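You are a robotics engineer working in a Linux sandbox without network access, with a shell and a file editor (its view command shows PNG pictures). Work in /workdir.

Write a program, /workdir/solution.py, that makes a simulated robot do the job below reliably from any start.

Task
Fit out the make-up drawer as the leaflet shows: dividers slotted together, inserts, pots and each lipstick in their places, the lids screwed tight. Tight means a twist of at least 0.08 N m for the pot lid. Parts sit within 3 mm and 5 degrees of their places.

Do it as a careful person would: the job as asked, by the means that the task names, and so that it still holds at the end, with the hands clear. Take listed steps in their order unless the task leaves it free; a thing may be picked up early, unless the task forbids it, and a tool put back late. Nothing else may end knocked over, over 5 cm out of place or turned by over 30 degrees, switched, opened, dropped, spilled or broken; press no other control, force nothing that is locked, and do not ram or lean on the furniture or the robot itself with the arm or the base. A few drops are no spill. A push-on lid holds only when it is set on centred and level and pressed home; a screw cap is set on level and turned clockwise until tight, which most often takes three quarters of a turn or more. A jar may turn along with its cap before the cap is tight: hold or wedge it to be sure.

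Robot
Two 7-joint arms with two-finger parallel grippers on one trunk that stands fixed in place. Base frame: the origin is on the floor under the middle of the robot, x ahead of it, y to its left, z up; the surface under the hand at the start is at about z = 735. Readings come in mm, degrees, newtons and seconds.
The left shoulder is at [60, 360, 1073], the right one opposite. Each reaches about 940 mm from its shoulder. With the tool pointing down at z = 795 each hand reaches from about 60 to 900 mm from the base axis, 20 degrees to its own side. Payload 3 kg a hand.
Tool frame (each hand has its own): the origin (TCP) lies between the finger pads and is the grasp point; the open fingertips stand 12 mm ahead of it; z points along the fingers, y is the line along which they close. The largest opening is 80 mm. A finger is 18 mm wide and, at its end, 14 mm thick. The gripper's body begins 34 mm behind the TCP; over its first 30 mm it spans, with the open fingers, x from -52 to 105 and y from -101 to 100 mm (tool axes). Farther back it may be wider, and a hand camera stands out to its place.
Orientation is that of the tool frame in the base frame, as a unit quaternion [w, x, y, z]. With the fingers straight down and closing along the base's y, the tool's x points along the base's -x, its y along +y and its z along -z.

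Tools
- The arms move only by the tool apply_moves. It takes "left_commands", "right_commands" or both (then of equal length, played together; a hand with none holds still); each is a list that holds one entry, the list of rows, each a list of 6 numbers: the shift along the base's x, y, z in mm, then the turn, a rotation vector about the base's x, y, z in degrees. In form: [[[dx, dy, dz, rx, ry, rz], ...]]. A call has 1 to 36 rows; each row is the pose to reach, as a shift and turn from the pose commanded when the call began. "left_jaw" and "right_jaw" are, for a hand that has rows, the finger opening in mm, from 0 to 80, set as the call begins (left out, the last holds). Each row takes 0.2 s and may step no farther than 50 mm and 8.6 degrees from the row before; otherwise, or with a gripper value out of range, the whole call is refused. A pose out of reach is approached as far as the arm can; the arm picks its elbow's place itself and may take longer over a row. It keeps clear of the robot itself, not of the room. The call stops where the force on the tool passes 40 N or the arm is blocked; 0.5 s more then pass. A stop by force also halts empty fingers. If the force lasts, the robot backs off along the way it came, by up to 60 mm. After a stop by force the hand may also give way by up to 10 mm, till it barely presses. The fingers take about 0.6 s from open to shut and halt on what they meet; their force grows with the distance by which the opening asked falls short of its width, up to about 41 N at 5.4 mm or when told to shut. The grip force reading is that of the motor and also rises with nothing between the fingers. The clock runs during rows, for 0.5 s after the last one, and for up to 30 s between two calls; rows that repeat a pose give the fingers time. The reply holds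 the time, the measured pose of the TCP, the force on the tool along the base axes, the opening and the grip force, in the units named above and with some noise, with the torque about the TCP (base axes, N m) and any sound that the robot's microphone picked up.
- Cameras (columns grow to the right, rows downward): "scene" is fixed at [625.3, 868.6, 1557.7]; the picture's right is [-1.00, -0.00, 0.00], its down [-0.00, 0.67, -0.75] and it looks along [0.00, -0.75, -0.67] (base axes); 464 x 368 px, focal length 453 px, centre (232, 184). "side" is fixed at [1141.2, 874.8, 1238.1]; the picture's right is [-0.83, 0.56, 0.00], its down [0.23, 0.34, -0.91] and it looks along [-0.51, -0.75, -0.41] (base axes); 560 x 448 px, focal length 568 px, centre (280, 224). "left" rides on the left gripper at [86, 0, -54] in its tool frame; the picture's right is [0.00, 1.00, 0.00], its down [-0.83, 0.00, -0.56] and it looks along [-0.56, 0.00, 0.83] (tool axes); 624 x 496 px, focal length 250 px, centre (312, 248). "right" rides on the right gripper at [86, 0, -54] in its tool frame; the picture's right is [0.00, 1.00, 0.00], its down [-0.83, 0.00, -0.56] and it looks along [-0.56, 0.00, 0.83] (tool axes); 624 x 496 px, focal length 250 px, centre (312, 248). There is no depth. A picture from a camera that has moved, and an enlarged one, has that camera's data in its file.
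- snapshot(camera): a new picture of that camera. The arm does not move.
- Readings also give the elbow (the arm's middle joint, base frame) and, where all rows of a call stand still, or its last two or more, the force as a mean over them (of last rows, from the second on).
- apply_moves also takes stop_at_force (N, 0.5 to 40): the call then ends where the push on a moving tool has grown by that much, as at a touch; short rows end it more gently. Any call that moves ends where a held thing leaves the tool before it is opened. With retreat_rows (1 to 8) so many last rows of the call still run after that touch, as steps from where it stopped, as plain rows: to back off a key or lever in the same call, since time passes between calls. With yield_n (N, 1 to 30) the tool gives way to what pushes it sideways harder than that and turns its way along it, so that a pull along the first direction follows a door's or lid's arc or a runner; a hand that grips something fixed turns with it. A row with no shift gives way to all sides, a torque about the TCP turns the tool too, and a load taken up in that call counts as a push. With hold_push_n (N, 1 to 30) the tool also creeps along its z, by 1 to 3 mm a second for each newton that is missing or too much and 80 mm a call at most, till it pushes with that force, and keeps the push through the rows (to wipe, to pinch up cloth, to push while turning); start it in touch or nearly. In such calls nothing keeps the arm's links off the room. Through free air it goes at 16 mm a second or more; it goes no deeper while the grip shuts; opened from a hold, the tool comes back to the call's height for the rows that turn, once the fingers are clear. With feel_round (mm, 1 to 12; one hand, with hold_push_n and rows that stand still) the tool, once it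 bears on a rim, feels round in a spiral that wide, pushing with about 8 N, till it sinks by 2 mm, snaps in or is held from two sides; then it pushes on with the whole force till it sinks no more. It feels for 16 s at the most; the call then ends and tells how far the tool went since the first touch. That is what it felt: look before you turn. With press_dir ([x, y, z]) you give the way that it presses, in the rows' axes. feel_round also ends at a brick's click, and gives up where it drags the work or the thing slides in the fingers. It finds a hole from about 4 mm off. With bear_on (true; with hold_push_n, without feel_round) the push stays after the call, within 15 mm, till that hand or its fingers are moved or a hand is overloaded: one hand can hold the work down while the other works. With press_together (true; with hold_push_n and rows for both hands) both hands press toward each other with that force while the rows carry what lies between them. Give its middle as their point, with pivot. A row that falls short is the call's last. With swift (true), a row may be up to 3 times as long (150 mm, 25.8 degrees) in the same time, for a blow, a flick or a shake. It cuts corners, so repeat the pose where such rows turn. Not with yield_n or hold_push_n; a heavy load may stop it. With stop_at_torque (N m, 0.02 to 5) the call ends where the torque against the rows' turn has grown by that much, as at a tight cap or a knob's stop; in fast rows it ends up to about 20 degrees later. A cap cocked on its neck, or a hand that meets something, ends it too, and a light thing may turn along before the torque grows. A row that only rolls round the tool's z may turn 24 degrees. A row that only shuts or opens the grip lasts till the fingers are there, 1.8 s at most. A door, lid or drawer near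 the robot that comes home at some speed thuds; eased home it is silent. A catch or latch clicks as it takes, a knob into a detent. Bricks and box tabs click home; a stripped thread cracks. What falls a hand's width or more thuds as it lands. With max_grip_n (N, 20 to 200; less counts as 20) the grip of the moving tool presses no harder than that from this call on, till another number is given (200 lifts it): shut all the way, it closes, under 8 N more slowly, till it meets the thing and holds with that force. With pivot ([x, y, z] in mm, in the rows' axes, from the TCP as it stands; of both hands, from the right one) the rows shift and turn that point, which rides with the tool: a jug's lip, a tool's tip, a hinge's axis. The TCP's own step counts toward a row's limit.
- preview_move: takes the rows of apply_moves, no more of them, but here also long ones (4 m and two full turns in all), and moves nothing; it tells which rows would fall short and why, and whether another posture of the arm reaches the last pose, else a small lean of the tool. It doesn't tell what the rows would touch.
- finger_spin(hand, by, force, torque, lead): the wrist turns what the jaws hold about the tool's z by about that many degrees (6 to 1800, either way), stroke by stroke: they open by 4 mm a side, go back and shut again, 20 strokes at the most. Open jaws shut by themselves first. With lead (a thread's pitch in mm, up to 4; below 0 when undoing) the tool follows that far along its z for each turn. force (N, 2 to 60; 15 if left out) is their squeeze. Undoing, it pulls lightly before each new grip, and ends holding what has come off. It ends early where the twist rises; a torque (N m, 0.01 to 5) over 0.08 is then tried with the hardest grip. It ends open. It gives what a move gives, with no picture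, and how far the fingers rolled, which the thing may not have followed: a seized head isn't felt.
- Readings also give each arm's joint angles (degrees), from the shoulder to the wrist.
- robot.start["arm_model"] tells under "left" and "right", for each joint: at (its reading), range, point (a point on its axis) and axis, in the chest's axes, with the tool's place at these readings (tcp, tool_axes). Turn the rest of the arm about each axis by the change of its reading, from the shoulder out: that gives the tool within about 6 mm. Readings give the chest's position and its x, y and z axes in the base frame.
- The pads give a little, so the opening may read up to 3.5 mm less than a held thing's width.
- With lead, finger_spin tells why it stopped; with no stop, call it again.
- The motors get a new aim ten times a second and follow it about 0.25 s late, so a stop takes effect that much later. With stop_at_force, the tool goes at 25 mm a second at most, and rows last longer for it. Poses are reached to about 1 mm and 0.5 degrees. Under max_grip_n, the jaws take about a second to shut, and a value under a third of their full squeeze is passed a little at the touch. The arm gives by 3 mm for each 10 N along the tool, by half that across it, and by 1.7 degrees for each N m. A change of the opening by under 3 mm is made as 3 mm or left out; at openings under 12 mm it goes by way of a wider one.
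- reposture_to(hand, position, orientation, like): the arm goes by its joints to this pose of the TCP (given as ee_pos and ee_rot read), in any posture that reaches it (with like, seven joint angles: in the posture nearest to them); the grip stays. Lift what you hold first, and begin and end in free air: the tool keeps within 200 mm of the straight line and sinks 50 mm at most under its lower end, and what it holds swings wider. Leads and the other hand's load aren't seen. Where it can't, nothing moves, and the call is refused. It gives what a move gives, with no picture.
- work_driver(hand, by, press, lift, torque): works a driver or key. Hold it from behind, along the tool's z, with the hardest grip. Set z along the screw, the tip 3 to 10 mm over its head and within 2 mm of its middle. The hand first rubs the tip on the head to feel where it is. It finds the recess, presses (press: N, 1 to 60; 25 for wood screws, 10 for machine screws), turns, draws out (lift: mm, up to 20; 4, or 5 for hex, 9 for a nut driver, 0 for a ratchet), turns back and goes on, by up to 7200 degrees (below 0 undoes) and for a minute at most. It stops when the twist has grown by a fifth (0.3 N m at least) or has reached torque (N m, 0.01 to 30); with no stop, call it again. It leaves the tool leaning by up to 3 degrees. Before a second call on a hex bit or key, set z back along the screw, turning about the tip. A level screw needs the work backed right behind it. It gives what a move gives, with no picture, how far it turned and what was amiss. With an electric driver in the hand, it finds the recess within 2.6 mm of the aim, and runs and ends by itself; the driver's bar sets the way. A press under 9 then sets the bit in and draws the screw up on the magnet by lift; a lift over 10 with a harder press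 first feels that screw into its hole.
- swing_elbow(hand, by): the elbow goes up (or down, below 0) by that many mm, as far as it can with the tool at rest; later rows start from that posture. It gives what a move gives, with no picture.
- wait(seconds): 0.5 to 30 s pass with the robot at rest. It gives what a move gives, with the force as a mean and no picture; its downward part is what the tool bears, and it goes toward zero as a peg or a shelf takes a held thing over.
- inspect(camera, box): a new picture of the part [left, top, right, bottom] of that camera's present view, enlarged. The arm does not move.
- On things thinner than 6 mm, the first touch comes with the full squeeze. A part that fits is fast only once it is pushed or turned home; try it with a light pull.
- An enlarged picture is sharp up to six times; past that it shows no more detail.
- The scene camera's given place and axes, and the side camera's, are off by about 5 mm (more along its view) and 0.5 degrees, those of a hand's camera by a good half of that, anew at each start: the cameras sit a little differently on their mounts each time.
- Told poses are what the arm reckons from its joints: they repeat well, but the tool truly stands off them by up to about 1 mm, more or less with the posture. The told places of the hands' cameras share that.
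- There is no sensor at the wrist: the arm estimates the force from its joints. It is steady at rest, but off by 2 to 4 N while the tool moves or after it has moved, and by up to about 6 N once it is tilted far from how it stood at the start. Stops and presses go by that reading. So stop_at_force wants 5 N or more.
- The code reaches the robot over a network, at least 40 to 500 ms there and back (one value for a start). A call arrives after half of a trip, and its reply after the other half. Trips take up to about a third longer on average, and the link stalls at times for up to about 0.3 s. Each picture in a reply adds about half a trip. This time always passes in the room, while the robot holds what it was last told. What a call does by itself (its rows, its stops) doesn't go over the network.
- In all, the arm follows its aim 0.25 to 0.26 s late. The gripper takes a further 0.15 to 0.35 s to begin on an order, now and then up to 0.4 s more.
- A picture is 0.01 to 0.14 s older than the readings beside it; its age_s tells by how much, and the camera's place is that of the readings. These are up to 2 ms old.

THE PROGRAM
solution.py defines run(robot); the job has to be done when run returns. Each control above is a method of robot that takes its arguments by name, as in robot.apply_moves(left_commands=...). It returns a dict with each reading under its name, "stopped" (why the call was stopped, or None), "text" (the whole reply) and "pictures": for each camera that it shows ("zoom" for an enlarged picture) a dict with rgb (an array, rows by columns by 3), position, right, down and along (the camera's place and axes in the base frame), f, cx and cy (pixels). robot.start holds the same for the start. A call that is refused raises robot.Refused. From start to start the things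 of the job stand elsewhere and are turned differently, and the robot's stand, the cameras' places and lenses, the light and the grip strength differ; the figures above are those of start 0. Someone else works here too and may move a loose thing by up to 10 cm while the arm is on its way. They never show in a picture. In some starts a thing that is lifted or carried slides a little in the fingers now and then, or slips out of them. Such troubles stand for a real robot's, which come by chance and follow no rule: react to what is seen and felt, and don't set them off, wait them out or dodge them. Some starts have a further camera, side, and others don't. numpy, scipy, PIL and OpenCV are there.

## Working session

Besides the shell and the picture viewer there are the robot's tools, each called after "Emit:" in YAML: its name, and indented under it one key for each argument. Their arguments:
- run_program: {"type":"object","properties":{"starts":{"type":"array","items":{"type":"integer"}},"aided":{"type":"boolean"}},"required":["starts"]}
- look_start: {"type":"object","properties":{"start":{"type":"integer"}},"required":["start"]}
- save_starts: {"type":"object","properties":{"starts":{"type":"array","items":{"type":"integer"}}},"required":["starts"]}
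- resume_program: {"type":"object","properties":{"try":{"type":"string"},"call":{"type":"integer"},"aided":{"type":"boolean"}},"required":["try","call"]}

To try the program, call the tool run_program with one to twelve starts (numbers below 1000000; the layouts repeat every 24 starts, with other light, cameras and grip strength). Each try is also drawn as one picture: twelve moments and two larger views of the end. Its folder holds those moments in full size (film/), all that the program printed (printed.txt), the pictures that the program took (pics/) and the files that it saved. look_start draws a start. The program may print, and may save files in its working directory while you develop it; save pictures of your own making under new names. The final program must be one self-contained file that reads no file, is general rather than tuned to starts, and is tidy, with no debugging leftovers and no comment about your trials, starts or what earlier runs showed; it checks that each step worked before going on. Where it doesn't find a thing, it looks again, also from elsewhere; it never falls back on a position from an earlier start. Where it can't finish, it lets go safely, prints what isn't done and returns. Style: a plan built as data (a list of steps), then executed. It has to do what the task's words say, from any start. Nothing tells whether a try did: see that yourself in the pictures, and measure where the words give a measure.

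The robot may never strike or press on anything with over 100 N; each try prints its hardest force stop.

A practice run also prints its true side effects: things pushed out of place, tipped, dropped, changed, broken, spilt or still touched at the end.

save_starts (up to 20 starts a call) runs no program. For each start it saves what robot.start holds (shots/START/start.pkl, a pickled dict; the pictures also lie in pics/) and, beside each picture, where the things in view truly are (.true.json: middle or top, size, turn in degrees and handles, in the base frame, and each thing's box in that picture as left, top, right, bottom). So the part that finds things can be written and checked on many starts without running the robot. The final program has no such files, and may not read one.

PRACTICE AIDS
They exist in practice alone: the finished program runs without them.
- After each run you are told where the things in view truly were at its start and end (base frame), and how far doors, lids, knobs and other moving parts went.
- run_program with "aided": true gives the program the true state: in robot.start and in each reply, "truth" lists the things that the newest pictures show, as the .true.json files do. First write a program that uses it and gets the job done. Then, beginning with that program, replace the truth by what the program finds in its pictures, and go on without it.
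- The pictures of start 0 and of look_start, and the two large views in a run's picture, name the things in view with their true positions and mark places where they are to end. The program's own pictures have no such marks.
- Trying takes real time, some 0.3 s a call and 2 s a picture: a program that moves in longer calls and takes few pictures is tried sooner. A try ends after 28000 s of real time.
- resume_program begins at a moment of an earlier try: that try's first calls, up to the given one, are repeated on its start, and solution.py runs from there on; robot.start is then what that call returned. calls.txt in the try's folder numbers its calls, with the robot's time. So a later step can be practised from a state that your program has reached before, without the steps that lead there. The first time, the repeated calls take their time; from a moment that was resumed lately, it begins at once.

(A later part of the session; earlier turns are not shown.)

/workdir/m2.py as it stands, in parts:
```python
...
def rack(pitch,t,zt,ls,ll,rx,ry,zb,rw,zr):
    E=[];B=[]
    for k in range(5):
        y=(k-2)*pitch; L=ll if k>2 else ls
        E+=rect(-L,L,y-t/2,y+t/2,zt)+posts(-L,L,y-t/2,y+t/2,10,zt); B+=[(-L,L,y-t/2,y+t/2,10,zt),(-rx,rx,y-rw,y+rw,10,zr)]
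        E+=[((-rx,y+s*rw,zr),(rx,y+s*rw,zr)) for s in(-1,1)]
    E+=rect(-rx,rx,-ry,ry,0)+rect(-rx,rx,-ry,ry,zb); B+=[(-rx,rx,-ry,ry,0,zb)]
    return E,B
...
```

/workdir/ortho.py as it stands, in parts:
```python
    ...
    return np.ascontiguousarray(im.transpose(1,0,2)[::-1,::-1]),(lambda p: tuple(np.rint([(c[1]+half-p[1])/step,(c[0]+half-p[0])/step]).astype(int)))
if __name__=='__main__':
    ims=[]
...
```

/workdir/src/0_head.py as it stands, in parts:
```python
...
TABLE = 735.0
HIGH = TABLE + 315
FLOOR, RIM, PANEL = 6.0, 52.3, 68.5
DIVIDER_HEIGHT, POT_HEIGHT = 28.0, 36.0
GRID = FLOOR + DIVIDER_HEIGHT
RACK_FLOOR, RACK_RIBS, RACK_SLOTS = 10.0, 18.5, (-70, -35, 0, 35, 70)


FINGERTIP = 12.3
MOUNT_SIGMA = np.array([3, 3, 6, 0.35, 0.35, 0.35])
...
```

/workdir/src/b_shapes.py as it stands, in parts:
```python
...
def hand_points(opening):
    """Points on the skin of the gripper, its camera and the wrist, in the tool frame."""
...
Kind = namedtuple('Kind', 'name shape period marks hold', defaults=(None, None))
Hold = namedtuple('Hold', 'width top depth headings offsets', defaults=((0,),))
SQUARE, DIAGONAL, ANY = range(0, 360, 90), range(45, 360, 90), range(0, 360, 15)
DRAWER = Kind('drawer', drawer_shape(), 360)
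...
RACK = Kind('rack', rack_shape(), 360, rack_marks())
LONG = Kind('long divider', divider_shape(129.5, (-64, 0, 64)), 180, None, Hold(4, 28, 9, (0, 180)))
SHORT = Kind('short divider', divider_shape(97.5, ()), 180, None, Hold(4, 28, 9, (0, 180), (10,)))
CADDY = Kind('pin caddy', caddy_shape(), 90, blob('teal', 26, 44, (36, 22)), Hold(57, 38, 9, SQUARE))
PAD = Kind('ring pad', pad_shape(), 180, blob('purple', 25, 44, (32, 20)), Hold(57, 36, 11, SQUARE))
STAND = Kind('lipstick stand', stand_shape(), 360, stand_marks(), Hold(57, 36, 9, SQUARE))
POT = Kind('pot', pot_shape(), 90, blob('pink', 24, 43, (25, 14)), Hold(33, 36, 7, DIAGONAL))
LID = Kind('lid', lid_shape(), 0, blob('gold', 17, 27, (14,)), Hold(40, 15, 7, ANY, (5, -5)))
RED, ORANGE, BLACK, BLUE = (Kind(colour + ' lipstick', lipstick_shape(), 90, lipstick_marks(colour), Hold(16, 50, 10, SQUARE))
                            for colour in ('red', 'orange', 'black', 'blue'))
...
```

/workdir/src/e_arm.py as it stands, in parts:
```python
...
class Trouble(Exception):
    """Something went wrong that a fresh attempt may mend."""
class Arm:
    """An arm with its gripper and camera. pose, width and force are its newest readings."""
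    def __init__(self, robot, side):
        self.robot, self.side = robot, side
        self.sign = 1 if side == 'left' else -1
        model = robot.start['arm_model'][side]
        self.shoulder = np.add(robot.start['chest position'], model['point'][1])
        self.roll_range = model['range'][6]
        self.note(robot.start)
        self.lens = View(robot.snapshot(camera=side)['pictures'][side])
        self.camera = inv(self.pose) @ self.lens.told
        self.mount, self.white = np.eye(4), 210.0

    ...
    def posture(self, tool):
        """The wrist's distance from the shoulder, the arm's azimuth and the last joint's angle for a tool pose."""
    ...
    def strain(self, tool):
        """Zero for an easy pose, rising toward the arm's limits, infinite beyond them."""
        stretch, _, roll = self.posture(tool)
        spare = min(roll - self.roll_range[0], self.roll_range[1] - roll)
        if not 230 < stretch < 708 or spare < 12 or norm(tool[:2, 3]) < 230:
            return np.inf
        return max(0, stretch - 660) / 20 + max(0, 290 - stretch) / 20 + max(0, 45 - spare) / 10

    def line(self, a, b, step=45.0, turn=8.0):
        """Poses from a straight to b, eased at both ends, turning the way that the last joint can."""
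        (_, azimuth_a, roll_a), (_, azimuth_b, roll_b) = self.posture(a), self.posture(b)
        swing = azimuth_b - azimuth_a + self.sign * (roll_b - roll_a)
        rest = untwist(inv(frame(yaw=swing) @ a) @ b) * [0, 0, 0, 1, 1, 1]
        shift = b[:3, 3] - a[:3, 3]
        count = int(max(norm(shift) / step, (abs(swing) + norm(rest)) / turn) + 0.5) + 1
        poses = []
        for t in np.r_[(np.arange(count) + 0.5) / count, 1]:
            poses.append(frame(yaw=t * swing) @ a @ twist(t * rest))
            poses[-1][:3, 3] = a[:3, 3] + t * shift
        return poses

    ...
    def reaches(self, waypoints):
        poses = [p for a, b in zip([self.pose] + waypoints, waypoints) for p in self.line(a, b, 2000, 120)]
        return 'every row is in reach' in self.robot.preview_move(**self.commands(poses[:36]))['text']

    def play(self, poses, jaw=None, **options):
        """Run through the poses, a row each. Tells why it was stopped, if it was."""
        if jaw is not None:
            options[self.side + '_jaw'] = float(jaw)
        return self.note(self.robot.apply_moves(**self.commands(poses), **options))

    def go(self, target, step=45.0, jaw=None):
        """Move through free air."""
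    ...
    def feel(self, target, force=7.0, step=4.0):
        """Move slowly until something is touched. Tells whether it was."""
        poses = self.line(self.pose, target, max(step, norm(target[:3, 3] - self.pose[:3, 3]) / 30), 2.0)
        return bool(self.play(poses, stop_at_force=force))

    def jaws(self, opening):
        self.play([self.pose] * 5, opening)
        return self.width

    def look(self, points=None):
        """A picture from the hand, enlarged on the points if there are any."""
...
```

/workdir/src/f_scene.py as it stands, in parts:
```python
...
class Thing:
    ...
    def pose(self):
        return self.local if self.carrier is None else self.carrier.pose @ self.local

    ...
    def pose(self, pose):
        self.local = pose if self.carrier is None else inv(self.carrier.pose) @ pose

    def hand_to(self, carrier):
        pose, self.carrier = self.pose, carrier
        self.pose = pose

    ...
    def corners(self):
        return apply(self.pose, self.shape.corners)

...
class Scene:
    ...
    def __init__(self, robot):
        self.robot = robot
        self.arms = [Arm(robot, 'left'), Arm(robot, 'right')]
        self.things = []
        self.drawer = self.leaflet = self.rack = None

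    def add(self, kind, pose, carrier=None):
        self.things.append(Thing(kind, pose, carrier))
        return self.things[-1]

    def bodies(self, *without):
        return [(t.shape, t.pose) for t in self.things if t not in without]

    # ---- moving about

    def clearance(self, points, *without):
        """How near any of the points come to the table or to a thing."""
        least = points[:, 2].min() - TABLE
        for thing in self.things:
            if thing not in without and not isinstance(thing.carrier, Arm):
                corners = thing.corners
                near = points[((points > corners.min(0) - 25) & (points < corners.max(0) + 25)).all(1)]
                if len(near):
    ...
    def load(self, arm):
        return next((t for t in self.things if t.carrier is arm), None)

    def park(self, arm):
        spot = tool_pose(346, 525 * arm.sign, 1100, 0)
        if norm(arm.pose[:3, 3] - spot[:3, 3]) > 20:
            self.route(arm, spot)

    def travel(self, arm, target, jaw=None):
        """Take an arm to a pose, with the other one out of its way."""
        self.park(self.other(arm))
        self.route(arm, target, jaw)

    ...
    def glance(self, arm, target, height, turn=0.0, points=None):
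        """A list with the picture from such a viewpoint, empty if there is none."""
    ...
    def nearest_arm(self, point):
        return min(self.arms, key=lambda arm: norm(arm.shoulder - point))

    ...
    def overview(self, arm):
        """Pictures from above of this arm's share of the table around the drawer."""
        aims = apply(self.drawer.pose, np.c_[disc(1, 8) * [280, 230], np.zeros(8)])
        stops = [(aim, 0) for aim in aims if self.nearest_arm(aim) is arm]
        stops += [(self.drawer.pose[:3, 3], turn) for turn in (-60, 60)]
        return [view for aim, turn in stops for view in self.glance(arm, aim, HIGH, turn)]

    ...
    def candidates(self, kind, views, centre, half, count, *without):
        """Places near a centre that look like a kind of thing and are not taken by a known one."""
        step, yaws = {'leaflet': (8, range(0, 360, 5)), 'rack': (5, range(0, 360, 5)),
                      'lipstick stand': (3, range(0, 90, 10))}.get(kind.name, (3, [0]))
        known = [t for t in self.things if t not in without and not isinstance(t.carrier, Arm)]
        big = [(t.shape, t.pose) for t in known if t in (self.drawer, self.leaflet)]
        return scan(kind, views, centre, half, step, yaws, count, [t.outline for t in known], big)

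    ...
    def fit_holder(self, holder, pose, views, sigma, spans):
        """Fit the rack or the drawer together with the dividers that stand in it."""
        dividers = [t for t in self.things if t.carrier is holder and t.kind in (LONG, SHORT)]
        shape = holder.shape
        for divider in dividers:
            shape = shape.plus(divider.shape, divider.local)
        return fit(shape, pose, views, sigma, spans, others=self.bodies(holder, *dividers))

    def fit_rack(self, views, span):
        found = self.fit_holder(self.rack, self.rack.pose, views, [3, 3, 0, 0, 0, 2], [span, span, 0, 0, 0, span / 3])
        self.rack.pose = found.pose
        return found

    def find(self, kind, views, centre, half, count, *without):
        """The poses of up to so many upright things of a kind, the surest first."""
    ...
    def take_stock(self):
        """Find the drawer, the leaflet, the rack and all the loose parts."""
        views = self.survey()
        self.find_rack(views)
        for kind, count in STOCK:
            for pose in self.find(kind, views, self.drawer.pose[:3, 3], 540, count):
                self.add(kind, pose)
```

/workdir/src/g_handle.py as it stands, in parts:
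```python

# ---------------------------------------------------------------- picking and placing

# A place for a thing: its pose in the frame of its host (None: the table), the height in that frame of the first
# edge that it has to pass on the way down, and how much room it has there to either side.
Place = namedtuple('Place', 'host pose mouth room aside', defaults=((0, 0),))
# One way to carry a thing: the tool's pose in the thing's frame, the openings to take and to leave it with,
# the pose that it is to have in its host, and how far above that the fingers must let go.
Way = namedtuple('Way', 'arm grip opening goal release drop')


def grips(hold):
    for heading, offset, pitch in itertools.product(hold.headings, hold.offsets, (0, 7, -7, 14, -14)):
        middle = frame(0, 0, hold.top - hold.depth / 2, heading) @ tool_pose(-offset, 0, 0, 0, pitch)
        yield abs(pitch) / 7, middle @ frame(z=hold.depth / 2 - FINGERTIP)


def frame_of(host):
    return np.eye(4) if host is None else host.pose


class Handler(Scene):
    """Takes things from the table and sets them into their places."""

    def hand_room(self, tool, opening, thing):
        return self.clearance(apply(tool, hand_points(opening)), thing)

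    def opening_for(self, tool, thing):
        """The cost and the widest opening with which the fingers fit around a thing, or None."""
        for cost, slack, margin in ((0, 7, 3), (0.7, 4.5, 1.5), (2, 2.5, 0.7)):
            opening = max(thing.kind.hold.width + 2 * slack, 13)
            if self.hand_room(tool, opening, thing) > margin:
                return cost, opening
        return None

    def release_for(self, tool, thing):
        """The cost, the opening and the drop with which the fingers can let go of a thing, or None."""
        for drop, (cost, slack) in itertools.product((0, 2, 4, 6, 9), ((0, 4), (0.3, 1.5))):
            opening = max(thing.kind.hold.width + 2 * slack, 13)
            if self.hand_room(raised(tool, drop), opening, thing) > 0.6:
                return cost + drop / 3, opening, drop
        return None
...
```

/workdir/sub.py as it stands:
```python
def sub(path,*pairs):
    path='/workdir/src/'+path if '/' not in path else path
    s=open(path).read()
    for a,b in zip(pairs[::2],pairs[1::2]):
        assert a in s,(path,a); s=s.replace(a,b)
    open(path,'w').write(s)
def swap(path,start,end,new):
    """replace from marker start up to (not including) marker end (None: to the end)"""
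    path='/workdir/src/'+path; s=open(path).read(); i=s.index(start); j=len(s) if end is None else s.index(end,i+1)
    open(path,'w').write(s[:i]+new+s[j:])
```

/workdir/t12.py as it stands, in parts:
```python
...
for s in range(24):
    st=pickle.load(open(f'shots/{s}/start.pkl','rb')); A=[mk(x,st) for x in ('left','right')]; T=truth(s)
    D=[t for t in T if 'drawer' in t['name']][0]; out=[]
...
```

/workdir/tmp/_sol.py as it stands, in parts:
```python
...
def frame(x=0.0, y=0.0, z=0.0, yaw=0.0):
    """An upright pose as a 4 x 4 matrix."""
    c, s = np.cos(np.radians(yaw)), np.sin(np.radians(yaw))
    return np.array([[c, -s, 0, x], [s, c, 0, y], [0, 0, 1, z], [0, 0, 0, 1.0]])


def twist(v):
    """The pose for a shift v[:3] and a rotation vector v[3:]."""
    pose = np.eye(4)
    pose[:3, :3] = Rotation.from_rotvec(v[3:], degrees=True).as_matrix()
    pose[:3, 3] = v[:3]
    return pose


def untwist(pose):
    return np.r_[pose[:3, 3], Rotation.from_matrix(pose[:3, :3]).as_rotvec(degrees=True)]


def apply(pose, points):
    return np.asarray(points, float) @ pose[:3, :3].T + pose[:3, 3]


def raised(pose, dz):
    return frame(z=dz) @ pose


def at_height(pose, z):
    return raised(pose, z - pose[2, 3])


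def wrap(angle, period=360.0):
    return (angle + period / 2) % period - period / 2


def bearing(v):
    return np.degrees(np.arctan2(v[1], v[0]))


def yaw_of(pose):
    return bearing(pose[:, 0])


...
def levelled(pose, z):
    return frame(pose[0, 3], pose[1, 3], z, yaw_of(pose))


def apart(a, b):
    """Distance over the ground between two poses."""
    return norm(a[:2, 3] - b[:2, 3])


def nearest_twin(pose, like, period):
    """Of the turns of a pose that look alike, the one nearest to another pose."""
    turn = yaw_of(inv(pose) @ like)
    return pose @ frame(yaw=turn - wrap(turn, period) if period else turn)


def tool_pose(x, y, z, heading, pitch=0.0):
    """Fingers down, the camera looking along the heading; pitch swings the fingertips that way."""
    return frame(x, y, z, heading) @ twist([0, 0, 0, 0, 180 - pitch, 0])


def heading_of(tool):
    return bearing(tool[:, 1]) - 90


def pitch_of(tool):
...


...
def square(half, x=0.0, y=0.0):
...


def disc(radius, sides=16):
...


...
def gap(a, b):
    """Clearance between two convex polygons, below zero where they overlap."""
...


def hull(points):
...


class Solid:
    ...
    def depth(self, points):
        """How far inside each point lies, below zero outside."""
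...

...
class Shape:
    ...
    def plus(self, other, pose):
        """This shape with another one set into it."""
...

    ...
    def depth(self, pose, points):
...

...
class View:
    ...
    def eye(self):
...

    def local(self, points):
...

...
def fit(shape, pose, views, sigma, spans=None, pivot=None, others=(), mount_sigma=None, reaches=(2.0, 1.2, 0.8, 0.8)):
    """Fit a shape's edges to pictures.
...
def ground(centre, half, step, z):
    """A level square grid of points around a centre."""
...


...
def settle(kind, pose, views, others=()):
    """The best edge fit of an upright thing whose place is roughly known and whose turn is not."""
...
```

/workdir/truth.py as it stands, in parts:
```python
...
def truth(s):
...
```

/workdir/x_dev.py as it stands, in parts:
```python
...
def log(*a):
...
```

```bash
cd /workdir && cp -r src tmp/src_v1 && python3 - <<'EOF'
from sub import sub, swap
sub('e_arm.py', "if not 230 < stretch < 708 or spare < 12 or norm(tool[:2, 3]) < 230:", "if not 188 < stretch < 708 or spare < 12 or norm(tool[:2, 3]) < 230:")
sub('b_shapes.py',
 "SQUARE, DIAGONAL, ANY = range(0, 360, 90), range(45, 360, 90), range(0, 360, 15)", "SQUARE, DIAGONAL, ANY = range(0, 360, 90), range(45, 360, 90), range(0, 360, 45)",
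 "Hold(4, 28, 9, (0, 180)))", "Hold(4, 28, 9, (0, 180), (0, 32, 96)))",
 "Hold(4, 28, 9, (0, 180), (10,)))", "Hold(4, 28, 9, (0, 180), (10, 58)))",
 "RED, ORANGE, BLACK", "CLOSED_POT = Kind('closed pot', POT.shape.plus(LID.shape, frame(z=LID_SEATED)), 90, None, Hold(40, 41, 7, DIAGONAL, (5, -5, 7, -7)))\nRED, ORANGE, BLACK")
sub('0_head.py', "RACK_FLOOR, RACK_RIBS", "LID_HEIGHT, LID_RESTING, LID_SEATED = 15.0, 30.7, 26.1\nRACK_FLOOR, RACK_RIBS", "(-70, -35, 0, 35, 70)\n\n\n", "(-70, -35, 0, 35, 70)\n")
open('src/g_handle.py','w').write('''

# ---------------------------------------------------------------- picking and placing

# A place for a thing: its host (None: the table), its pose in the host, the height there of the first edge that it
# has to pass on the way down, how exactly it is lined up over that edge, and how far aside it keeps until then.
Place = namedtuple('Place', 'host pose mouth room aside', defaults=((0, 0),))
# One way to carry a thing: the tool's pose in the thing's frame, the pose that the thing is to have in its host,
# the openings to take and to leave it with, and how far above that pose the fingers must let go.
Way = namedtuple('Way', 'arm grip goal opening release drop')


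@lru_cache
def grips(kind):
    """The tool poses that hold a kind of thing, each with its cost."""
    hold, found = kind.hold, []
    body = hand_points(80)[hand_points(80)[:, 2] < -30]
    for heading, offset, pitch in itertools.product(hold.headings, hold.offsets, range(-28, 29, 7)):
        height = hold.top - hold.depth / 2 + 0.12 * max(0, abs(pitch) - 14)
        grip = frame(0, 0, height, heading) @ tool_pose(-offset, 0, 0, 0, pitch) @ frame(z=hold.depth / 2 - FINGERTIP)
        if kind.shape.depth(np.eye(4), apply(grip, body)).max() < -5:
            found.append((abs(pitch) / 7 + abs(offset) / 40, grip))
    return found


def frame_of(host):
    return np.eye(4) if host is None else host.pose


class Handler(Scene):
    """Takes things from the table and sets them into their places."""

    def hand_room(self, tool, opening, thing):
        return self.clearance(apply(tool, hand_points(opening)), thing)

    def opening_for(self, tool, thing):
        """The cost and the widest opening with which the fingers fit around a thing, or None."""
        for cost, slack, margin in ((0, 7, 3), (0.7, 4.5, 1.5), (2, 2.5, 0.7), (3, 1.5, 0.3)):
            opening = max(thing.kind.hold.width + 2 * slack, 13)
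            if self.hand_room(tool, opening, thing) > margin:
                return cost, opening
        return None

    def release_for(self, tool, thing):
        """The cost, the opening and the drop with which the fingers can let go of a thing, or None."""
        for drop, (cost, slack) in itertools.product((0, 2, 4, 6, 9), ((0, 4), (0.3, 1.5))):
            opening = max(thing.kind.hold.width + 2 * slack, 13)
            if self.hand_room(raised(tool, drop), opening, thing) > 0.6:
                return cost + drop / 3, opening, drop
        return None

    def ways(self, thing, start, place):
        """The ways to carry a thing from a pose to a place, with their costs, the easiest first."""
        goals = [place.pose @ frame(yaw=turn) for turn in range(0, 360, thing.kind.period or 45)]
        options, order = [], itertools.count()
        for arm, (cost, grip) in itertools.product(self.arms, grips(thing.kind)):
            cost += arm.strain_below(start @ grip) + (arm.pose[2, 3] > HIGH)
            if cost < np.inf:
                heapq.heappush(options, (cost, next(order), Way(arm, grip, None, None, None, None)))
        while options:
            cost, _, way = heapq.heappop(options)
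            arm, take = way.arm, start @ way.grip
            if way.goal is None:
                taking = self.opening_for(take, thing)
                for goal in goals if taking else ():
                    leave = frame_of(place.host) @ goal @ way.grip
                    more = taking[0] + arm.strain_below(leave) + abs(arm.posture(take)[2] - arm.posture(leave)[2]) / 150
                    if more < np.inf:
                        heapq.heappush(options, (cost + more, next(order), way._replace(goal=goal, opening=taking[1])))
            elif way.release is not None:
                yield cost, way
            elif leaving := self.release_for(frame_of(place.host) @ way.goal @ way.grip, thing):
                heapq.heappush(options, (cost + leaving[0], next(order), way._replace(release=leaving[1], drop=leaving[2])))

    def effort(self, thing, start, place):
        return next(self.ways(thing, start, place), [np.inf])[0]

    def choose(self, thing, place):
        """The easiest way that the robot confirms it can follow, or None."""
        for _, way in itertools.islice(self.ways(thing, thing.pose, place), 20):
            self.park(self.other(way.arm))
            take, leave = thing.pose @ way.grip, frame_of(place.host) @ way.goal @ way.grip
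            over_take, over_leave = at_height(take, TABLE + 150), at_height(leave, TABLE + 150)
            if way.arm.reaches([over_take, take, over_take, over_leave, leave]):
                log('way', thing.kind.name, way.arm.side, 'cost', float(_), 'at', way.grip[:2, 3], 'pitch', round(pitch_of(way.grip)), 'stretch', round(way.arm.posture(take)[0]), round(way.arm.posture(leave)[0]), way.opening, way.release, way.drop)
                return way
        return None

    # ---- picking

    def watch(self, arm, thing):
        """Make sure that the loose things around one are still where they were."""
        view, gone = arm.look(), []
        for other in self.loose():
            if apart(other.pose, thing.pose) < 160:
                found = fit(other.shape, other.pose, [view], [2, 2, 0, 0, 0, 3], [4, 4, 0, 0, 0, 6], others=self.bodies(other))
                log('  watch', other.kind.name, other is thing, found.score, found.count, float(self.candidates(other.kind, [view], other.pose[:3, 3], 8, 1, other)[0][1]))
                if found.count > 30 and found.score < 0.3:
                    gone.append(other)
        if gone:
            self.lose(*gone)

    def relook(self, arm, thing):
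        """Find a standing thing anew from close by."""
        if thing.kind in (LONG, SHORT):
            views = [arm.look()]
            self.sight_host(thing.carrier, views)
            found = fit(thing.shape, thing.pose, views, [2, 0.3, 0, 0, 0, 0.2], [5, 0, 0, 0, 0, 0], others=self.bodies(thing))
        else:
            view = arm.look(np.vstack([thing.corners + [x, y, 0] for x, y in square(12)]))
            found = settle(thing.kind, thing.pose, [view], self.bodies(thing))
        log('relook', thing.kind.name, untwist(inv(thing.pose) @ nearest_twin(found.pose, thing.pose, thing.kind.period)), found.score, found.count)
        if found.score < 0.35:
            self.lose(thing)
        thing.pose = nearest_twin(found.pose, thing.pose, thing.kind.period)

    def grasp(self, thing, way):
        arm, hold = way.arm, thing.kind.hold
        self.travel(arm, raised(thing.pose @ way.grip, hold.depth + 65), way.opening)
        self.watch(arm, thing)
        self.relook(arm, thing)
        arm.go(raised(thing.pose @ way.grip, hold.depth + 14))
        self.relook(arm, thing)
        if self.hand_room(thing.pose @ way.grip, way.opening, thing) < -0.5:
            raise Trouble(f'the fingers have no room around the {thing.kind.name}')
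        if arm.feel(thing.pose @ way.grip):
            raise Trouble(f'the fingers met something on the way down to the {thing.kind.name}')
        width = arm.jaws(0)
        log('grip', thing.kind.name, width, untwist(inv(thing.pose @ way.grip) @ arm.pose))
        if not max(hold.width - 5, 1.5) < width < hold.width + 2.5:
            arm.jaws(way.opening)
            raise Trouble(f'the fingers did not close on the {thing.kind.name}')

    def pick(self, thing, way):
        self.grasp(thing, way)
        thing.hand_to(way.arm)
        off = untwist(thing.local @ way.grip)
        thing.gripped = twist(off * [thing.kind is not POT, 0, 1, 0, 1, 0]) @ inv(way.grip)
        way.arm.go(raised(way.arm.pose, 25), 8)

    # ---- placing

    def sight_load(self, arm, thing, views):
        """Measure where the held thing sits in the hand: as it was gripped, unless a slip fits clearly better."""
        start, others, slender = arm.pose @ thing.gripped, self.bodies(thing), thing.kind in (LONG, SHORT)
        firm = fit(thing.shape, start, views, [0.5, 0.7, 0.3, 0.2, 0.2, 0.5] if slender else [1, 0.7, 0.7, 0.5, 1, 2],
                   [1, 1, 0, 0, 0, 0], arm.pose, others)
        slid = fit(thing.shape, start, views, [2, 0.7, 0.5, 0.2, 2, 0.5] if slender else [2, 0.7, 2, 0.5, 3, 2],
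                   [5, 1, 0 if slender else 5, 0, 8, 0], arm.pose, others)
        best = slid if slid.score > firm.score + 0.06 else firm
        log('load', 'SLID' * (best is slid), *[x for f in (firm, slid) for x in (untwist(inv(arm.pose) @ f.pose @ inv(thing.gripped)), f.score)], best.count, arm.width)
        if best.score < 0.25:
            raise Trouble(f'the {thing.kind.name} is not in the hand')
        thing.pose = best.pose

    def sight_host(self, host, views):
        """Measure anew where the drawer, the rack or a thing in the drawer stands."""
        level = levelled(host.pose, TABLE if host.carrier is None else TABLE + FLOOR)
        sigma = [3, 3, 1, 0.2, 0.2, 1] if host is self.drawer else [2, 2, 0.7, 0.2, 0.2, 2]
        found = self.fit_holder(host, level, views, sigma, [4, 4, 0, 0, 0, 0])
        log('host', host.kind.name, untwist(inv(level) @ found.pose), found.score, found.count)
        if found.score < 0.3:
            raise Trouble(f'the {host.kind.name} is not where it was')
        host.pose = found.pose

    def sight(self, arm, thing, host):
        views = [arm.look(None if host in (self.drawer, None) else host.corners), arm.look(thing.corners)]
        self.sight_load(arm, thing, views)
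        if host is not None:
            self.sight_host(host, views)

    def miss(self, thing, goal):
        """How far the thing's foot is from standing over a pose, at its worst corner."""
        foot = thing.shape.corners[thing.shape.corners[:, 2] < 1]
        return abs(apply(inv(goal) @ thing.pose, foot) - foot)[:, :2].max()

    def line_up(self, arm, thing, place, way):
        """Bring the held thing exactly over the mouth of its place."""
        for _ in range(6):
            self.sight(arm, thing, place.host)
            goal = frame_of(place.host) @ at_height(way.goal, place.mouth + 2.5)
            log('miss', self.miss(thing, goal), thing.pose[2, 3] - goal[2, 3])
            if self.miss(thing, goal) < place.room and abs(thing.pose[2, 3] - goal[2, 3]) < 1.5:
                return
            arm.feel(goal @ inv(thing.local), step=2)

    def lower(self, arm, thing, place, way):
        """Lower the lined-up thing into its place. Tells whether it went all the way in."""
        bottom = (frame_of(place.host) @ way.goal)[2, 3] + way.drop
        touched = arm.feel(raised(arm.pose, bottom - thing.pose[2, 3] - 3 * (way.drop == 0)), step=1.5)
        log('down', touched, thing.pose[2, 3] - bottom, untwist(inv(frame_of(place.host) @ way.goal) @ thing.pose), arm.force)
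        return thing.pose[2, 3] - bottom < 2.5

    def put(self, thing, place, way):
        arm = way.arm
        gate = frame(*place.aside) @ at_height(way.goal, place.mouth + 2.5)
        above = frame_of(place.host) @ gate
        self.travel(arm, at_height(above, max(TABLE + 80, above[2, 3] + 12)) @ inv(thing.local))
        self.sight(arm, thing, place.host)
        if arm.feel(frame_of(place.host) @ gate @ inv(thing.local)):
            raise Trouble(f'the {thing.kind.name} met something on its way down')
        self.line_up(arm, thing, place, way)
        if not self.lower(arm, thing, place, way):
            raise Trouble(f'the {thing.kind.name} did not go in')
        arm.jaws(way.release)
        thing.hand_to(place.host)
        thing.local = way.goal
        arm.go(raised(arm.pose, thing.kind.hold.depth + 40), 8)

    def check(self, arm, thing, pose):
        """How a thing in the drawer sits against a pose in its host, as a shift and a turn."""
        views = [arm.look(), arm.look(thing.corners)]
        self.sight_host(self.drawer, views)
        found = fit(thing.shape, thing.pose, views, [2, 2, 0.7, 0.3, 0.3, 3], [3, 3, 0, 0, 0, 4], others=self.bodies(thing))
        off = untwist(inv(nearest_twin(thing.carrier.pose @ pose, found.pose, thing.kind.period)) @ found.pose)
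        log('check', thing.kind.name, off, found.score, found.count)
        return found, off
''')
sub('e_arm.py', "    def line(self, a, b", '''    def strain_below(self, tool):
        """The worst strain on the way down to a pose."""
        return max(self.strain(tool), self.strain(at_height(tool, TABLE + 150)))

    def line(self, a, b''')
sub('f_scene.py', "        self.things = []\n        self.drawer", "        self.things, self.missing = [], []\n        self.drawer",
"    # ---- moving about\n", '''    def loose(self):
        """The parts that stand on the table."""
        return [t for t in self.things if t.carrier is None and t.kind.hold]

    def lose(self, *things):
        """Forget where some things are, so that they are sought anew."""
        for thing in things:
            self.things.remove(thing)
            self.missing.append(thing)
        raise Trouble('not where it was: ' + ', '.join(t.kind.name for t in things))

    # ---- moving about
''',
'''                self.add(kind, pose)''','''                self.add(kind, pose)
        self.table = hull(np.vstack([t.corners for t in self.loose() + [self.drawer]]))

    def seek(self, kind, centre):
        """Look for one more thing of a kind around a point. Tells whether it was found."""
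        arm = self.nearest_arm(centre)
        views = [view for turn, height in ((0, 290), (-50, 220), (50, 220)) for view in self.glance(arm, centre, TABLE + height, turn)]
        return any([self.add(kind, pose) for pose in self.find(kind, views, centre, 150, 1)])

    def seek_everywhere(self, kind):
        views = [view for arm in self.arms for view in self.overview(arm)]
        return any([self.add(kind, pose) for pose in self.find(kind, views, self.drawer.pose[:3, 3], 600, 1)])''')
open('src/h_job.py','w').write('''

# ---------------------------------------------------------------- the job

PUSH, STOP_TORQUE, PRESS_OPENING = 24, 0.15, 20


def pressing(top, heading, pitch):
    """The tool pose at which the lowest edge of the fingertips lies across a point."""
    return tool_pose(*top, heading, pitch) @ frame(-9 * np.sign(pitch), 0, -FINGERTIP)


class Job(Handler):
    """Carries out the steps of the plan. parts holds the things that are in their places, by name."""

    def begin(self, step):
        self.take_stock()
        self.parts = {'drawer': self.drawer}
        self.rack_home = self.rack.pose

    def place_of(self, step):
        return step.place._replace(host=self.parts[step.place.host])

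    # ---- bringing things within reach

    def rack_room(self, pose):
        """How near the rack and its dividers would come to other things at a pose."""
        riders = [t for t in self.things if t.carrier is self.rack]
        points = np.vstack([apply(pose @ t.local, t.shape.points) for t in riders] + [apply(pose, self.rack.shape.points)])
        return self.clearance(raised_points(points), self.rack, *riders)

    def shift_rack(self, divider, place):
        """Slide and turn the rack a little, holding it by a divider, so that another one comes within reach."""
        start, best = self.rack.pose, (np.inf, None)
        for shift, turn in itertools.product(range(-40, 41, 10), range(-24, 25, 6)):
            path = [start @ frame(0, share * shift, 0, share * turn) for share in np.linspace(0.1, 1, 10)]
            near_home = apart(path[-1], self.rack_home) < 42 and abs(yaw_of(inv(self.rack_home) @ path[-1])) < 25
            if near_home and min(map(self.rack_room, path[1::2])) > 3:
                self.rack.pose = path[-1]
                cost = self.effort(divider, divider.pose, place) + abs(shift) / 20 + abs(turn) / 12
                self.rack.pose = start
                best = min(best, (cost, path), key=lambda option: option[0])
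        if best[1] is None:
            raise Trouble('the rack cannot be brought within reach')
        handle = min((t for t in self.things if t.carrier is self.rack),
                     key=lambda t: norm(t.pose[:3, 3] - self.nearest_arm(start[:3, 3]).shoulder))
        way = self.choose(handle, Place(None, best[1][-1] @ handle.local, 0, 0))
        if way is None:
            raise Trouble('the rack is out of reach')
        self.grasp(handle, way)
        arm, grip = way.arm, inv(start) @ way.arm.pose
        arm.play([pose @ grip for pose in best[1] + best[1][-1:]], stop_at_force=15)
        self.rack.pose = levelled(arm.pose @ inv(grip), TABLE)
        arm.jaws(way.opening)
        arm.go(raised(arm.pose, 90), 15)
        self.fit_rack([arm.look()], 15)

    def free_spots(self, thing):
        """Poses on the table, among the other things, with room for a thing and the fingers."""
        points = ground(self.drawer.pose[:3, 3], 500, 30, TABLE + 10).reshape(-1, 3)
        outlines = [t.outline for t in self.things if t is not thing and t.carrier is None]
        return [frame(x, y, TABLE, yaw) for x, y, _ in points if gap(square(1, x, y), self.table) < -30
                and min(gap(disc(50) + [x, y], outline) for outline in outlines) > 0 for yaw in (0, 45)]

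    def relay(self, thing, place):
        """Set a thing down where another grip, or the other arm, can take it on to its place."""
        spots = sorted(self.free_spots(thing), key=lambda spot: -min(norm(a.shoulder - spot[:3, 3]) for a in self.arms) % 550)
        for spot in spots:
            stop = Place(None, spot, TABLE, 3)
            if self.effort(thing, spot, place) < np.inf and (way := self.choose(thing, stop)):
                self.pick(thing, way)
                self.put(thing, stop, way)
                return
        raise Trouble(f'the {thing.kind.name} is out of reach')

    # ---- putting things in

    def supply(self, kind, place):
        """The thing of a kind, not yet used, that is the easiest to carry to a place."""
        while self.missing:
            thing = self.missing.pop()
            found = self.seek(thing.kind, thing.pose[:3, 3])
            log('sought', thing.kind.name, found, self.things[-1].pose[:3, 3] - thing.pose[:3, 3])
        for _ in range(2):
            spare = [t for t in self.things if t.kind is kind and t not in self.parts.values()]
            if spare:
                return min(spare, key=lambda t: self.effort(t, t.pose, place) if len(spare) > 1 else 0)
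            if not kind.marks or not self.seek_everywhere(kind):
                raise Trouble(f'no {kind.name} is to be found')

    def carry(self, thing, place):
        way = self.choose(thing, place)
        if way is None:
            (self.shift_rack if thing.carrier is self.rack else self.relay)(thing, place)
            way = self.choose(thing, place)
        if way is None:
            raise Trouble(f'the {thing.kind.name} is out of reach')
        self.pick(thing, way)
        self.put(thing, place, way)
        return way.arm

    def fit_in(self, step):
        place = self.place_of(step)
        thing = self.supply(step.kind, place)
        arm = self.carry(thing, place)
        self.check(arm, thing, place.pose)
        self.parts[step.name] = thing

    # ---- screwing lids tight

    def stroke_for(self, lid):
        """The arm, the first heading, the pitch and the length of a long clockwise stroke on top of a lid."""
        top, best = apply(lid.pose, [0, 0, LID_HEIGHT]), (0, None, None, None)
        seated = np.r_[top[:2], TABLE + FLOOR + LID_SEATED + LID_HEIGHT]
        for pitch, arm in itertools.product((0, 7, 14, -7, -14, 20), sorted(self.arms, key=lambda arm: arm.pose[2, 3] > HIGH)):
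            headings = bearing(top - arm.shoulder) + np.sort(arm.sign * np.arange(*arm.roll_range, 8))[::-1]
            tools = [pressing(seated, heading, pitch) for heading in headings]
            free = [arm.strain_below(tool) < np.inf and self.clearance(apply(tool, hand_points(PRESS_OPENING)), lid, lid.carrier) > 0
                    for tool in tools]
            for ok, run in itertools.groupby(zip(headings, free), key=lambda pair: pair[1]):
                run = [heading for heading, _ in run][1:-1]
                if ok and len(run) > 1 and run[0] - run[-1] > best[0]:
                    best = (run[0] - run[-1], arm, run[0], pitch)
            if best[0] >= 90:
                break
        if best[1] is None:
            raise Trouble('the lid is out of reach')
        return best

    def sight_lid(self, arm, lid):
        pot = lid.carrier
        views = [arm.look(np.vstack([pot.corners, lid.corners]))]
        found = fit(lid.shape, lid.pose, views, [2, 2, 0.3, 0, 0, 0], [6, 6, 0, 0, 0, 0], others=self.bodies(lid, pot))
        log('lid', untwist(inv(lid.pose) @ found.pose)[:3], found.score, found.count)
        if found.score < 0.35:
            raise Trouble('the lid is not on its pot')
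        pot.pose = frame(*(found.pose[:2, 3] - lid.pose[:2, 3])) @ pot.pose

    def stroke(self, lid, limit):
        """Press the fingertips on a lid and turn it clockwise. Gives the turn and whether the torque ended it."""
        length, arm, heading, pitch = self.stroke_for(lid)
        self.travel(arm, raised(pressing(apply(lid.pose, [0, 0, LID_HEIGHT]), heading, pitch), 22), PRESS_OPENING)
        self.sight_lid(arm, lid)
        tool = pressing(apply(lid.pose, [0, 0, LID_HEIGHT]), heading, pitch)
        arm.go(raised(tool, 4), 8)
        if not arm.feel(raised(tool, -8), 6, 1.5):
            raise Trouble('the fingers did not meet the lid')
        touch, down = arm.pose, dict(hold_push_n=PUSH, press_dir=[0, 0, -1])
        lid.pose = raised(lid.pose, touch[2, 3] - tool[2, 3])
        arm.play([arm.pose] * 6, **down)
        start, axis = arm.pose, frame(*lid.pose[:3, 3])
        turns = np.arange(4, min(length, limit, 280), 8)
        stopped = arm.play([axis @ frame(yaw=-turn) @ inv(axis) @ start for turn in turns], stop_at_torque=STOP_TORQUE, **down)
        turned = wrap(heading_of(start) - heading_of(arm.pose) - 160) + 160
        log('stroke', arm.side, pitch, length, 'turned', turned, bool(stopped), 'z', lid.local[2, 3], arm.pose[2, 3] - start[2, 3], 'off', (start @ inv(tool))[:3, :3] @ tool[:3, 3] * 0 + start[:3, 3] - tool[:3, 3], arm.pose[:2, 3] - (axis @ frame(yaw=-turned) @ inv(axis) @ start)[:2, 3], arm.force)
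        lid.pose = raised(lid.pose, -turned * THREAD / 360 * (lid.local[2, 3] > LID_SEATED))
        arm.play([raised(arm.pose, dz) for dz in (6, 14, 22, 30, 30)])
        return turned, bool(stopped)

    def tighten(self, step):
        lid, limit, total = self.parts[step.name], 280, 0
        for _ in range(24):
            turned, stopped = self.stroke(lid, limit)
            total += turned
            low = lid.local[2, 3] < LID_SEATED + 1.5
            if low and limit < 90 and stopped:
                log('TIGHT after', total)
                return
            limit = 50 if low and (stopped or total > 900) else 280
        raise Trouble('the lid does not come tight')

    def centre(self, step):
        """Set a closed pot right again if the turning has moved it."""
        pot, place = self.parts[step.name], self.place_of(step)
        if pot.kind is POT:
            self.things = [t for t in self.things if t.carrier is not pot]
            pot.kind, pot.shape = CLOSED_POT, CLOSED_POT.shape
        arm = min(self.arms, key=lambda arm: arm.pose[2, 3])
        found, off = self.check(arm, pot, place.pose)
        pot.pose = levelled(found.pose, TABLE + FLOOR)
        if norm(off[:2]) > 2.0 or abs(off[5]) > 3.3:
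            self.carry(pot, place)
            raise Trouble('the pot has been set anew')

    # ---- the frame around the steps

    def clear_hands(self):
        """Set down and let go whatever a hand holds, and raise the hands."""
        for arm in self.arms:
            thing = self.load(arm)
            if thing:
                arm.look()
                arm.feel(raised(arm.pose, TABLE - 3 - thing.corners[:, 2].min()))
                arm.jaws(max(thing.kind.hold.width + 6, 13))
                thing.hand_to(None)
                self.things.remove(thing)
                self.missing.append(thing)
            if arm.pose[2, 3] < TABLE + 140:
                arm.play(arm.line(arm.pose, at_height(arm.pose, TABLE + 150), 12))

    def attempt(self, step):
        """Carry out a step, mending what goes wrong. Tells whether it is done."""
        for _ in range(6):
            try:
                step.action(self, step)
                return True
            except (Trouble, self.robot.Refused) as trouble:
                print(f'{step.name}: {trouble}')
                log('TROUBLE', step.name, trouble)
                self.clear_hands()
        return False
''')
sub('h_job.py','raised_points(points)','np.c_[points[:, :2], np.full(len(points), TABLE + 10)]')
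sub('0_head.py',"LID_HEIGHT, LID_RESTING, LID_SEATED = 15.0, 30.7, 26.1","LID_HEIGHT, LID_RESTING, LID_SEATED, THREAD = 15.0, 30.7, 26.1, 1.9")
open('src/i_plan.py','w').write('''

# ---------------------------------------------------------------- the plan, in the leaflet's order

Step = namedtuple('Step', 'name action kind place', defaults=(None, None))


def groove(x, y, yaw):
    return Place('drawer', frame(x, y, FLOOR, yaw), RIM, 0.6)


def cell(x, y, room):
    return Place('drawer', frame(x, y, FLOOR), GRID, room, (-2.5 * np.sign(x) * (abs(x) > 90), -2.5 * np.sign(y)))


def hole(x, y):
    return Place('lipstick stand', frame(x, y, 12 if y > 0 else 6), 40 if y > 0 else 33, 0.4)


CORNERS = {'back left': (-96, 64), 'back right': (96, 64), 'front left': (-96, -64), 'front right': (96, -64)}
PLAN = [
    Step('survey', Job.begin),
    Step('back long divider', Job.fit_in, LONG, groove(0, 32, 0)),
    Step('front long divider', Job.fit_in, LONG, groove(0, -32, 0)),
    Step('left short divider', Job.fit_in, SHORT, groove(-64, 0, 90)),
    Step('middle short divider', Job.fit_in, SHORT, groove(0, 0, 90)),
    Step('right short divider', Job.fit_in, SHORT, groove(64, 0, 90)),
    Step('pin caddy', Job.fit_in, CADDY, cell(-32, -64, 0.6)),
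    Step('ring pad', Job.fit_in, PAD, cell(32, 0, 0.6)),
    Step('lipstick stand', Job.fit_in, STAND, cell(-32, 64, 0.6)),
    Step('red lipstick', Job.fit_in, RED, hole(-13.5, -13.5)),
    Step('orange lipstick', Job.fit_in, ORANGE, hole(13.5, -13.5)),
    Step('black lipstick', Job.fit_in, BLACK, hole(-13.5, 13.5)),
    Step('blue lipstick', Job.fit_in, BLUE, hole(13.5, 13.5)),
    *[Step(f'{corner} pot', Job.fit_in, POT, cell(*xy, 0.8)) for corner, xy in CORNERS.items()],
    *[step for corner, xy in CORNERS.items() for step in (
        Step(f'{corner} lid', Job.fit_in, LID, Place(f'{corner} pot', frame(z=LID_RESTING), POT_HEIGHT, 0.4)),
        Step(f'{corner} lid', Job.tighten),
        Step(f'{corner} pot', Job.centre, POT, cell(*xy, 0.6)))],
]


def run(robot):
    job = Job(robot)
    for number, step in enumerate(PLAN):
        if not job.attempt(step):
            print('Not done:', ', '.join(dict.fromkeys(later.name for later in PLAN[number:])))
            break
    for arm in job.arms:
        job.park(arm)
''')
EOF
cat > t13.py <<'EOF'
"""offline plan feasibility from survey data / truth"""
from dev import *; S=load(); from truth import truth
import time,itertools
S.log=lambda *a: None
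def mk(side,st):
    a=S.Arm.__new__(S.Arm); a.side=side; a.sign=1 if side=='left' else -1; m=st['arm_model'][side]; a.shoulder=np.add(st['chest position'],m['point'][1]); a.roll_range=m['range'][6]; a.pose=S.tool_pose(346,525*a.sign,1100,0); return a
def scene(s):
    st=pickle.load(open(f'shots/{s}/start.pkl','rb')); T=truth(s); j=S.Job.__new__(S.Job); j.arms=[mk(x,st) for x in ('left','right')]; j.things=[]; j.missing=[]
    D=[t for t in T if 'drawer' in t['name']][0]
    j.drawer=j.add(S.DRAWER,S.frame(*D['centre'][:2],735,D['yaw'])@S.frame(0,20.5)); j.leaflet=None
    dv=[t for t in T if 'divider' in t['name']]; m=np.mean([x['centre'][:2] for x in dv],0); R=S.frame(*m,735,dv[0]['yaw'])
    L=[t for t in dv if 'long' in t['name']][0]
    if S.apply(np.linalg.inv(R),L['centre'])[1]<0: R=R@S.frame(yaw=180)
    j.rack=j.add(S.RACK,R); j.rack_home=R
    for y in S.RACK_SLOTS: j.add(S.LONG if y>0 else S.SHORT,R@S.frame(0,y,10),j.rack)
    for t in T:
        for k,_ in S.STOCK:
            if t['name'].endswith(k.name): j.add(k,S.frame(*t['centre'][:2],735,t['yaw']))
    j.parts={'drawer':j.drawer}; j.table=S.hull(np.vstack([t.corners for t in j.loose()+[j.drawer]])); return j
if __name__=='__main__':
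  for s in map(int,sys.argv[1:]):
    j=scene(s); out=''; t0=time.time()
    for step in S.PLAN[1:]:
        if step.action is S.Job.fit_in:
            pl=j.place_of(step); sp=[t for t in j.things if t.kind is step.kind and t not in j.parts.values()]
            if not sp: t=j.add(step.kind,S.frame(0,0,0)); o='.'; goal=pl.pose
            else:
                t=min(sp,key=lambda t:j.effort(t,t.pose,pl)); c,w=next(j.ways(t,t.pose,pl),(None,None))
                o='NONE' if w is None else '%s%.0f'%(w.arm.side[0],c)+('p%d'%round(S.pitch_of(w.grip)) if abs(S.pitch_of(w.grip))>15 else '')+('o%d'%np.linalg.norm(w.grip[:2,3]) if np.linalg.norm(w.grip[:2,3])>20 else '')+('d%d'%w.drop if w.drop else '')
            t.hand_to(pl.host); t.local=pl.pose; j.parts[step.name]=t; out+=' '+o
        elif step.action is S.Job.tighten:
            try: L,a,h,p=j.stroke_for(j.parts[step.name]); out+='[%s%d/%d]'%(a.side[0],L,p)
            except S.Trouble: out+='[NONE]'
    print(s,out.replace(' .[','['),'%.0fs'%(time.time()-t0),flush=True)
EOF
python3 t13.py $(seq 0 23)
```

```text
Traceback (most recent call last):
  File "/workdir/t13.py", line 28, in <module>
    t=min(sp,key=lambda t:j.effort(t,t.pose,pl)); c,w=next(j.ways(t,t.pose,pl),(None,None))
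  File "/workdir/t13.py", line 28, in <lambda>
    t=min(sp,key=lambda t:j.effort(t,t.pose,pl)); c,w=next(j.ways(t,t.pose,pl),(None,None))
                          ~~~~~~~~^^^^^^^^^^^^^
  File "/workdir/tmp/_sol.py", line 1137, in effort
    return next(self.ways(thing, start, place), [np.inf])[0]
           ~~~~^^^^^^^^^^^^^^^^^^^^^^^^^^^^^^^^^^^^^^^^^^
  File "/workdir/tmp/_sol.py", line 1117, in ways
    for arm, (cost, grip) in itertools.product(self.arms, grips(thing.kind)):
                                                          ~~~~~^^^^^^^^^^^^
TypeError: unhashable type: 'list'
```

```bash
cd /workdir && python3 - <<'EOF'
from sub import sub
sub('g_handle.py','''def grips(kind):
    """The tool poses that hold a kind of thing, each with its cost."""
    hold, found = kind.hold, []
''','''def grips(shape, hold):
    """The tool poses that hold a thing, each with its cost."""
    found = []
''','if kind.shape.depth(np.eye(4)','if shape.depth(np.eye(4)','grips(thing.kind)','grips(thing.shape, thing.kind.hold)')
EOF
python3 t13.py $(seq 0 23)
```

```text
0  l8o96 l12p21o98d9 l3o58 l4o58 l6o58 l1 r3d4 l3d2 l2 l1 l3 l4d4 l3 l1 l2 .[l280/0][l280/0][l280/0][l280/0] 1s
1  l5o32 l6o96 l1 l2 l3o58 l1 r2d4 l5d4 l3 l3 l4 r6d6 l5 r1 l2 .[l112/20][l280/0][l280/0][l280/0] 1s
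2  NONE NONE r1 r2 NONE r6 r6p-21d6 r2d2 r1 r1 r1 r12p-28d6 r9p-21 r9p-28 r10p21 .[r280/0][r280/0][r280/0][r280/0] 1s
3  l3o32 l4o32 l1 l1 l2 l1 l3d4 NONE l1 l2 l2 l3d4 l3 r1 l2 .[l280/0][l280/0][l280/0][l280/0] 1s
4  l6o96 l10o97d6 l2 l3o58 l5o58 l1 r2d4 l5d4 l1 l1 l2 l3d4 l3 l1 l1 .[l280/0][l280/0][l280/0][l280/0] 1s
5  l7o96 l8o96d2 l2 l3o58 l4o58 l1 l2d4 r3d2 r2 r1 r3 r3d4 r5 r2 l1 .[l96/20][l280/0][l280/0][l280/0] 1s
6  l1 l1 l1 l1 l2 l1 l2d4 l2d2 l1 l1 l1 l3d4 l1 l1 l2 .[l280/0][l280/0][l280/0][l280/0] 1s
7  l5o32 l4o32 l2 l1 l2 l1 r2d4 r6d4 r4 l4 l5 r4d4 l6 r1 r7p21 .[l80/20][l280/0][l280/0][l280/0] 1s
8  l8o96 NONE l3o58 l4o58 l6o58 l1 r3d4 r6d4 l2 l2 l3 l4d4 l4 r1 l2 .[l144/7][l280/0][l280/0][l280/0] 1s
9  l5o96 l5o96 l3o58 l3o58 l4o58 l1 r2d4 r3d2 l2 l1 l3 l4d4 l4 l1 r5 .[l280/0][l280/0][l280/0][l280/0] 1s
10  l3o32 l4o96 l1 l1 l2 l1 r2d4 r6d4 l3 r3 l4 r4d4 l5 r1 l2 .[l96/20][l280/0][l280/0][l280/0] 1s
11  l5o96 l6o96 l2o58 l3o58 l4o58 l1 l2d4 NONE l2 l1 l3 l4d4 l4 r1 l2 .[l128/7][l280/0][l280/0][l280/0] 1s
12  l2 l2 l1 l1 l1 l1 l3d4 l2d2 l5p-28 l1 l1 l9p-28d6 l1 l2 l2 .[l280/0][l280/0][l280/0][l280/0] 1s
13  l6o96 l8o96d2 l2o58 l3o58 l4o58 l1 l2d4 l6d2 l2 l2 l3 l4d4 l4 l1 l3 .[l128/14][l280/0][l280/0][l280/0] 1s
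14  l1 l1 l1 l1 l1 l1 l3d4 l2d2 l4 l1 l1 l4d4 l1 l2 l3 .[l280/0][l280/0][l280/0][l280/0] 1s
15  l6o96 l6o96 l1 l2 l3o58 r2 l2d4 r6d4 l3 r3 l4 r6d6 l5 r1 l1 .[l112/20][l280/0][l280/0][l280/0] 1s
16  l5o96 l5o96 l2 l3 l3o58 l1 r2d4 l10d4 l4 l3 l5 r6d6 l6 r1 l2 .[l80/20][l280/0][l280/0][l280/0] 1s
17  l5o96 l5o96 l2o58 l3o58 l3o58 l1 r3d4 r8d4 r4 l1 l3 l4d4 l3 r1 l2 .[l280/0][l280/0][l280/0][l280/0] 1s
18  l1 l1 l1 l1 l2 l1 l3d4 l2d2 l1 l3 l3 l2d4 l1 l2 l1 .[l280/0][l280/0][l280/0][l280/0] 1s
19  l1 l1 l1 l2 l2 l1 l4d4 l2d2 l5p-28 l1 l1 l2d4 l2 l1 l2 .[l280/0][l280/0][l280/0][l280/0] 1s
20  l6o96 l8o96d2 l2 l3o58 l4o58 l1 l3d4 l4d2 l2 r5 l3 l4d4 l4 r1 l2 .[l280/0][l280/0][l280/0][l280/0] 1s
21  l7o96 l10o97d6 l3o58 l4o58 l5o58 l1 r2d4 r5d2 l2 l2 l3 l4d4 l4 r1 l2 .[l144/7][l280/0][l280/0][l280/0] 1s
22  l8o96 l12p21o98d9 l3o58 l4o58 l5o58 l1 l2d4 l6d2 l1 l1 l2 l3d4 l3 r1 l2 .[l280/0][l280/0][l280/0][l280/0] 1s
23  l3o32 l5o96 l1 l1 l2 l1 l3d4 l2d2 l1 l1 l2 l3d4 l3 l1 l2 .[l280/0][l280/0][l280/0][l280/0] 1s
```

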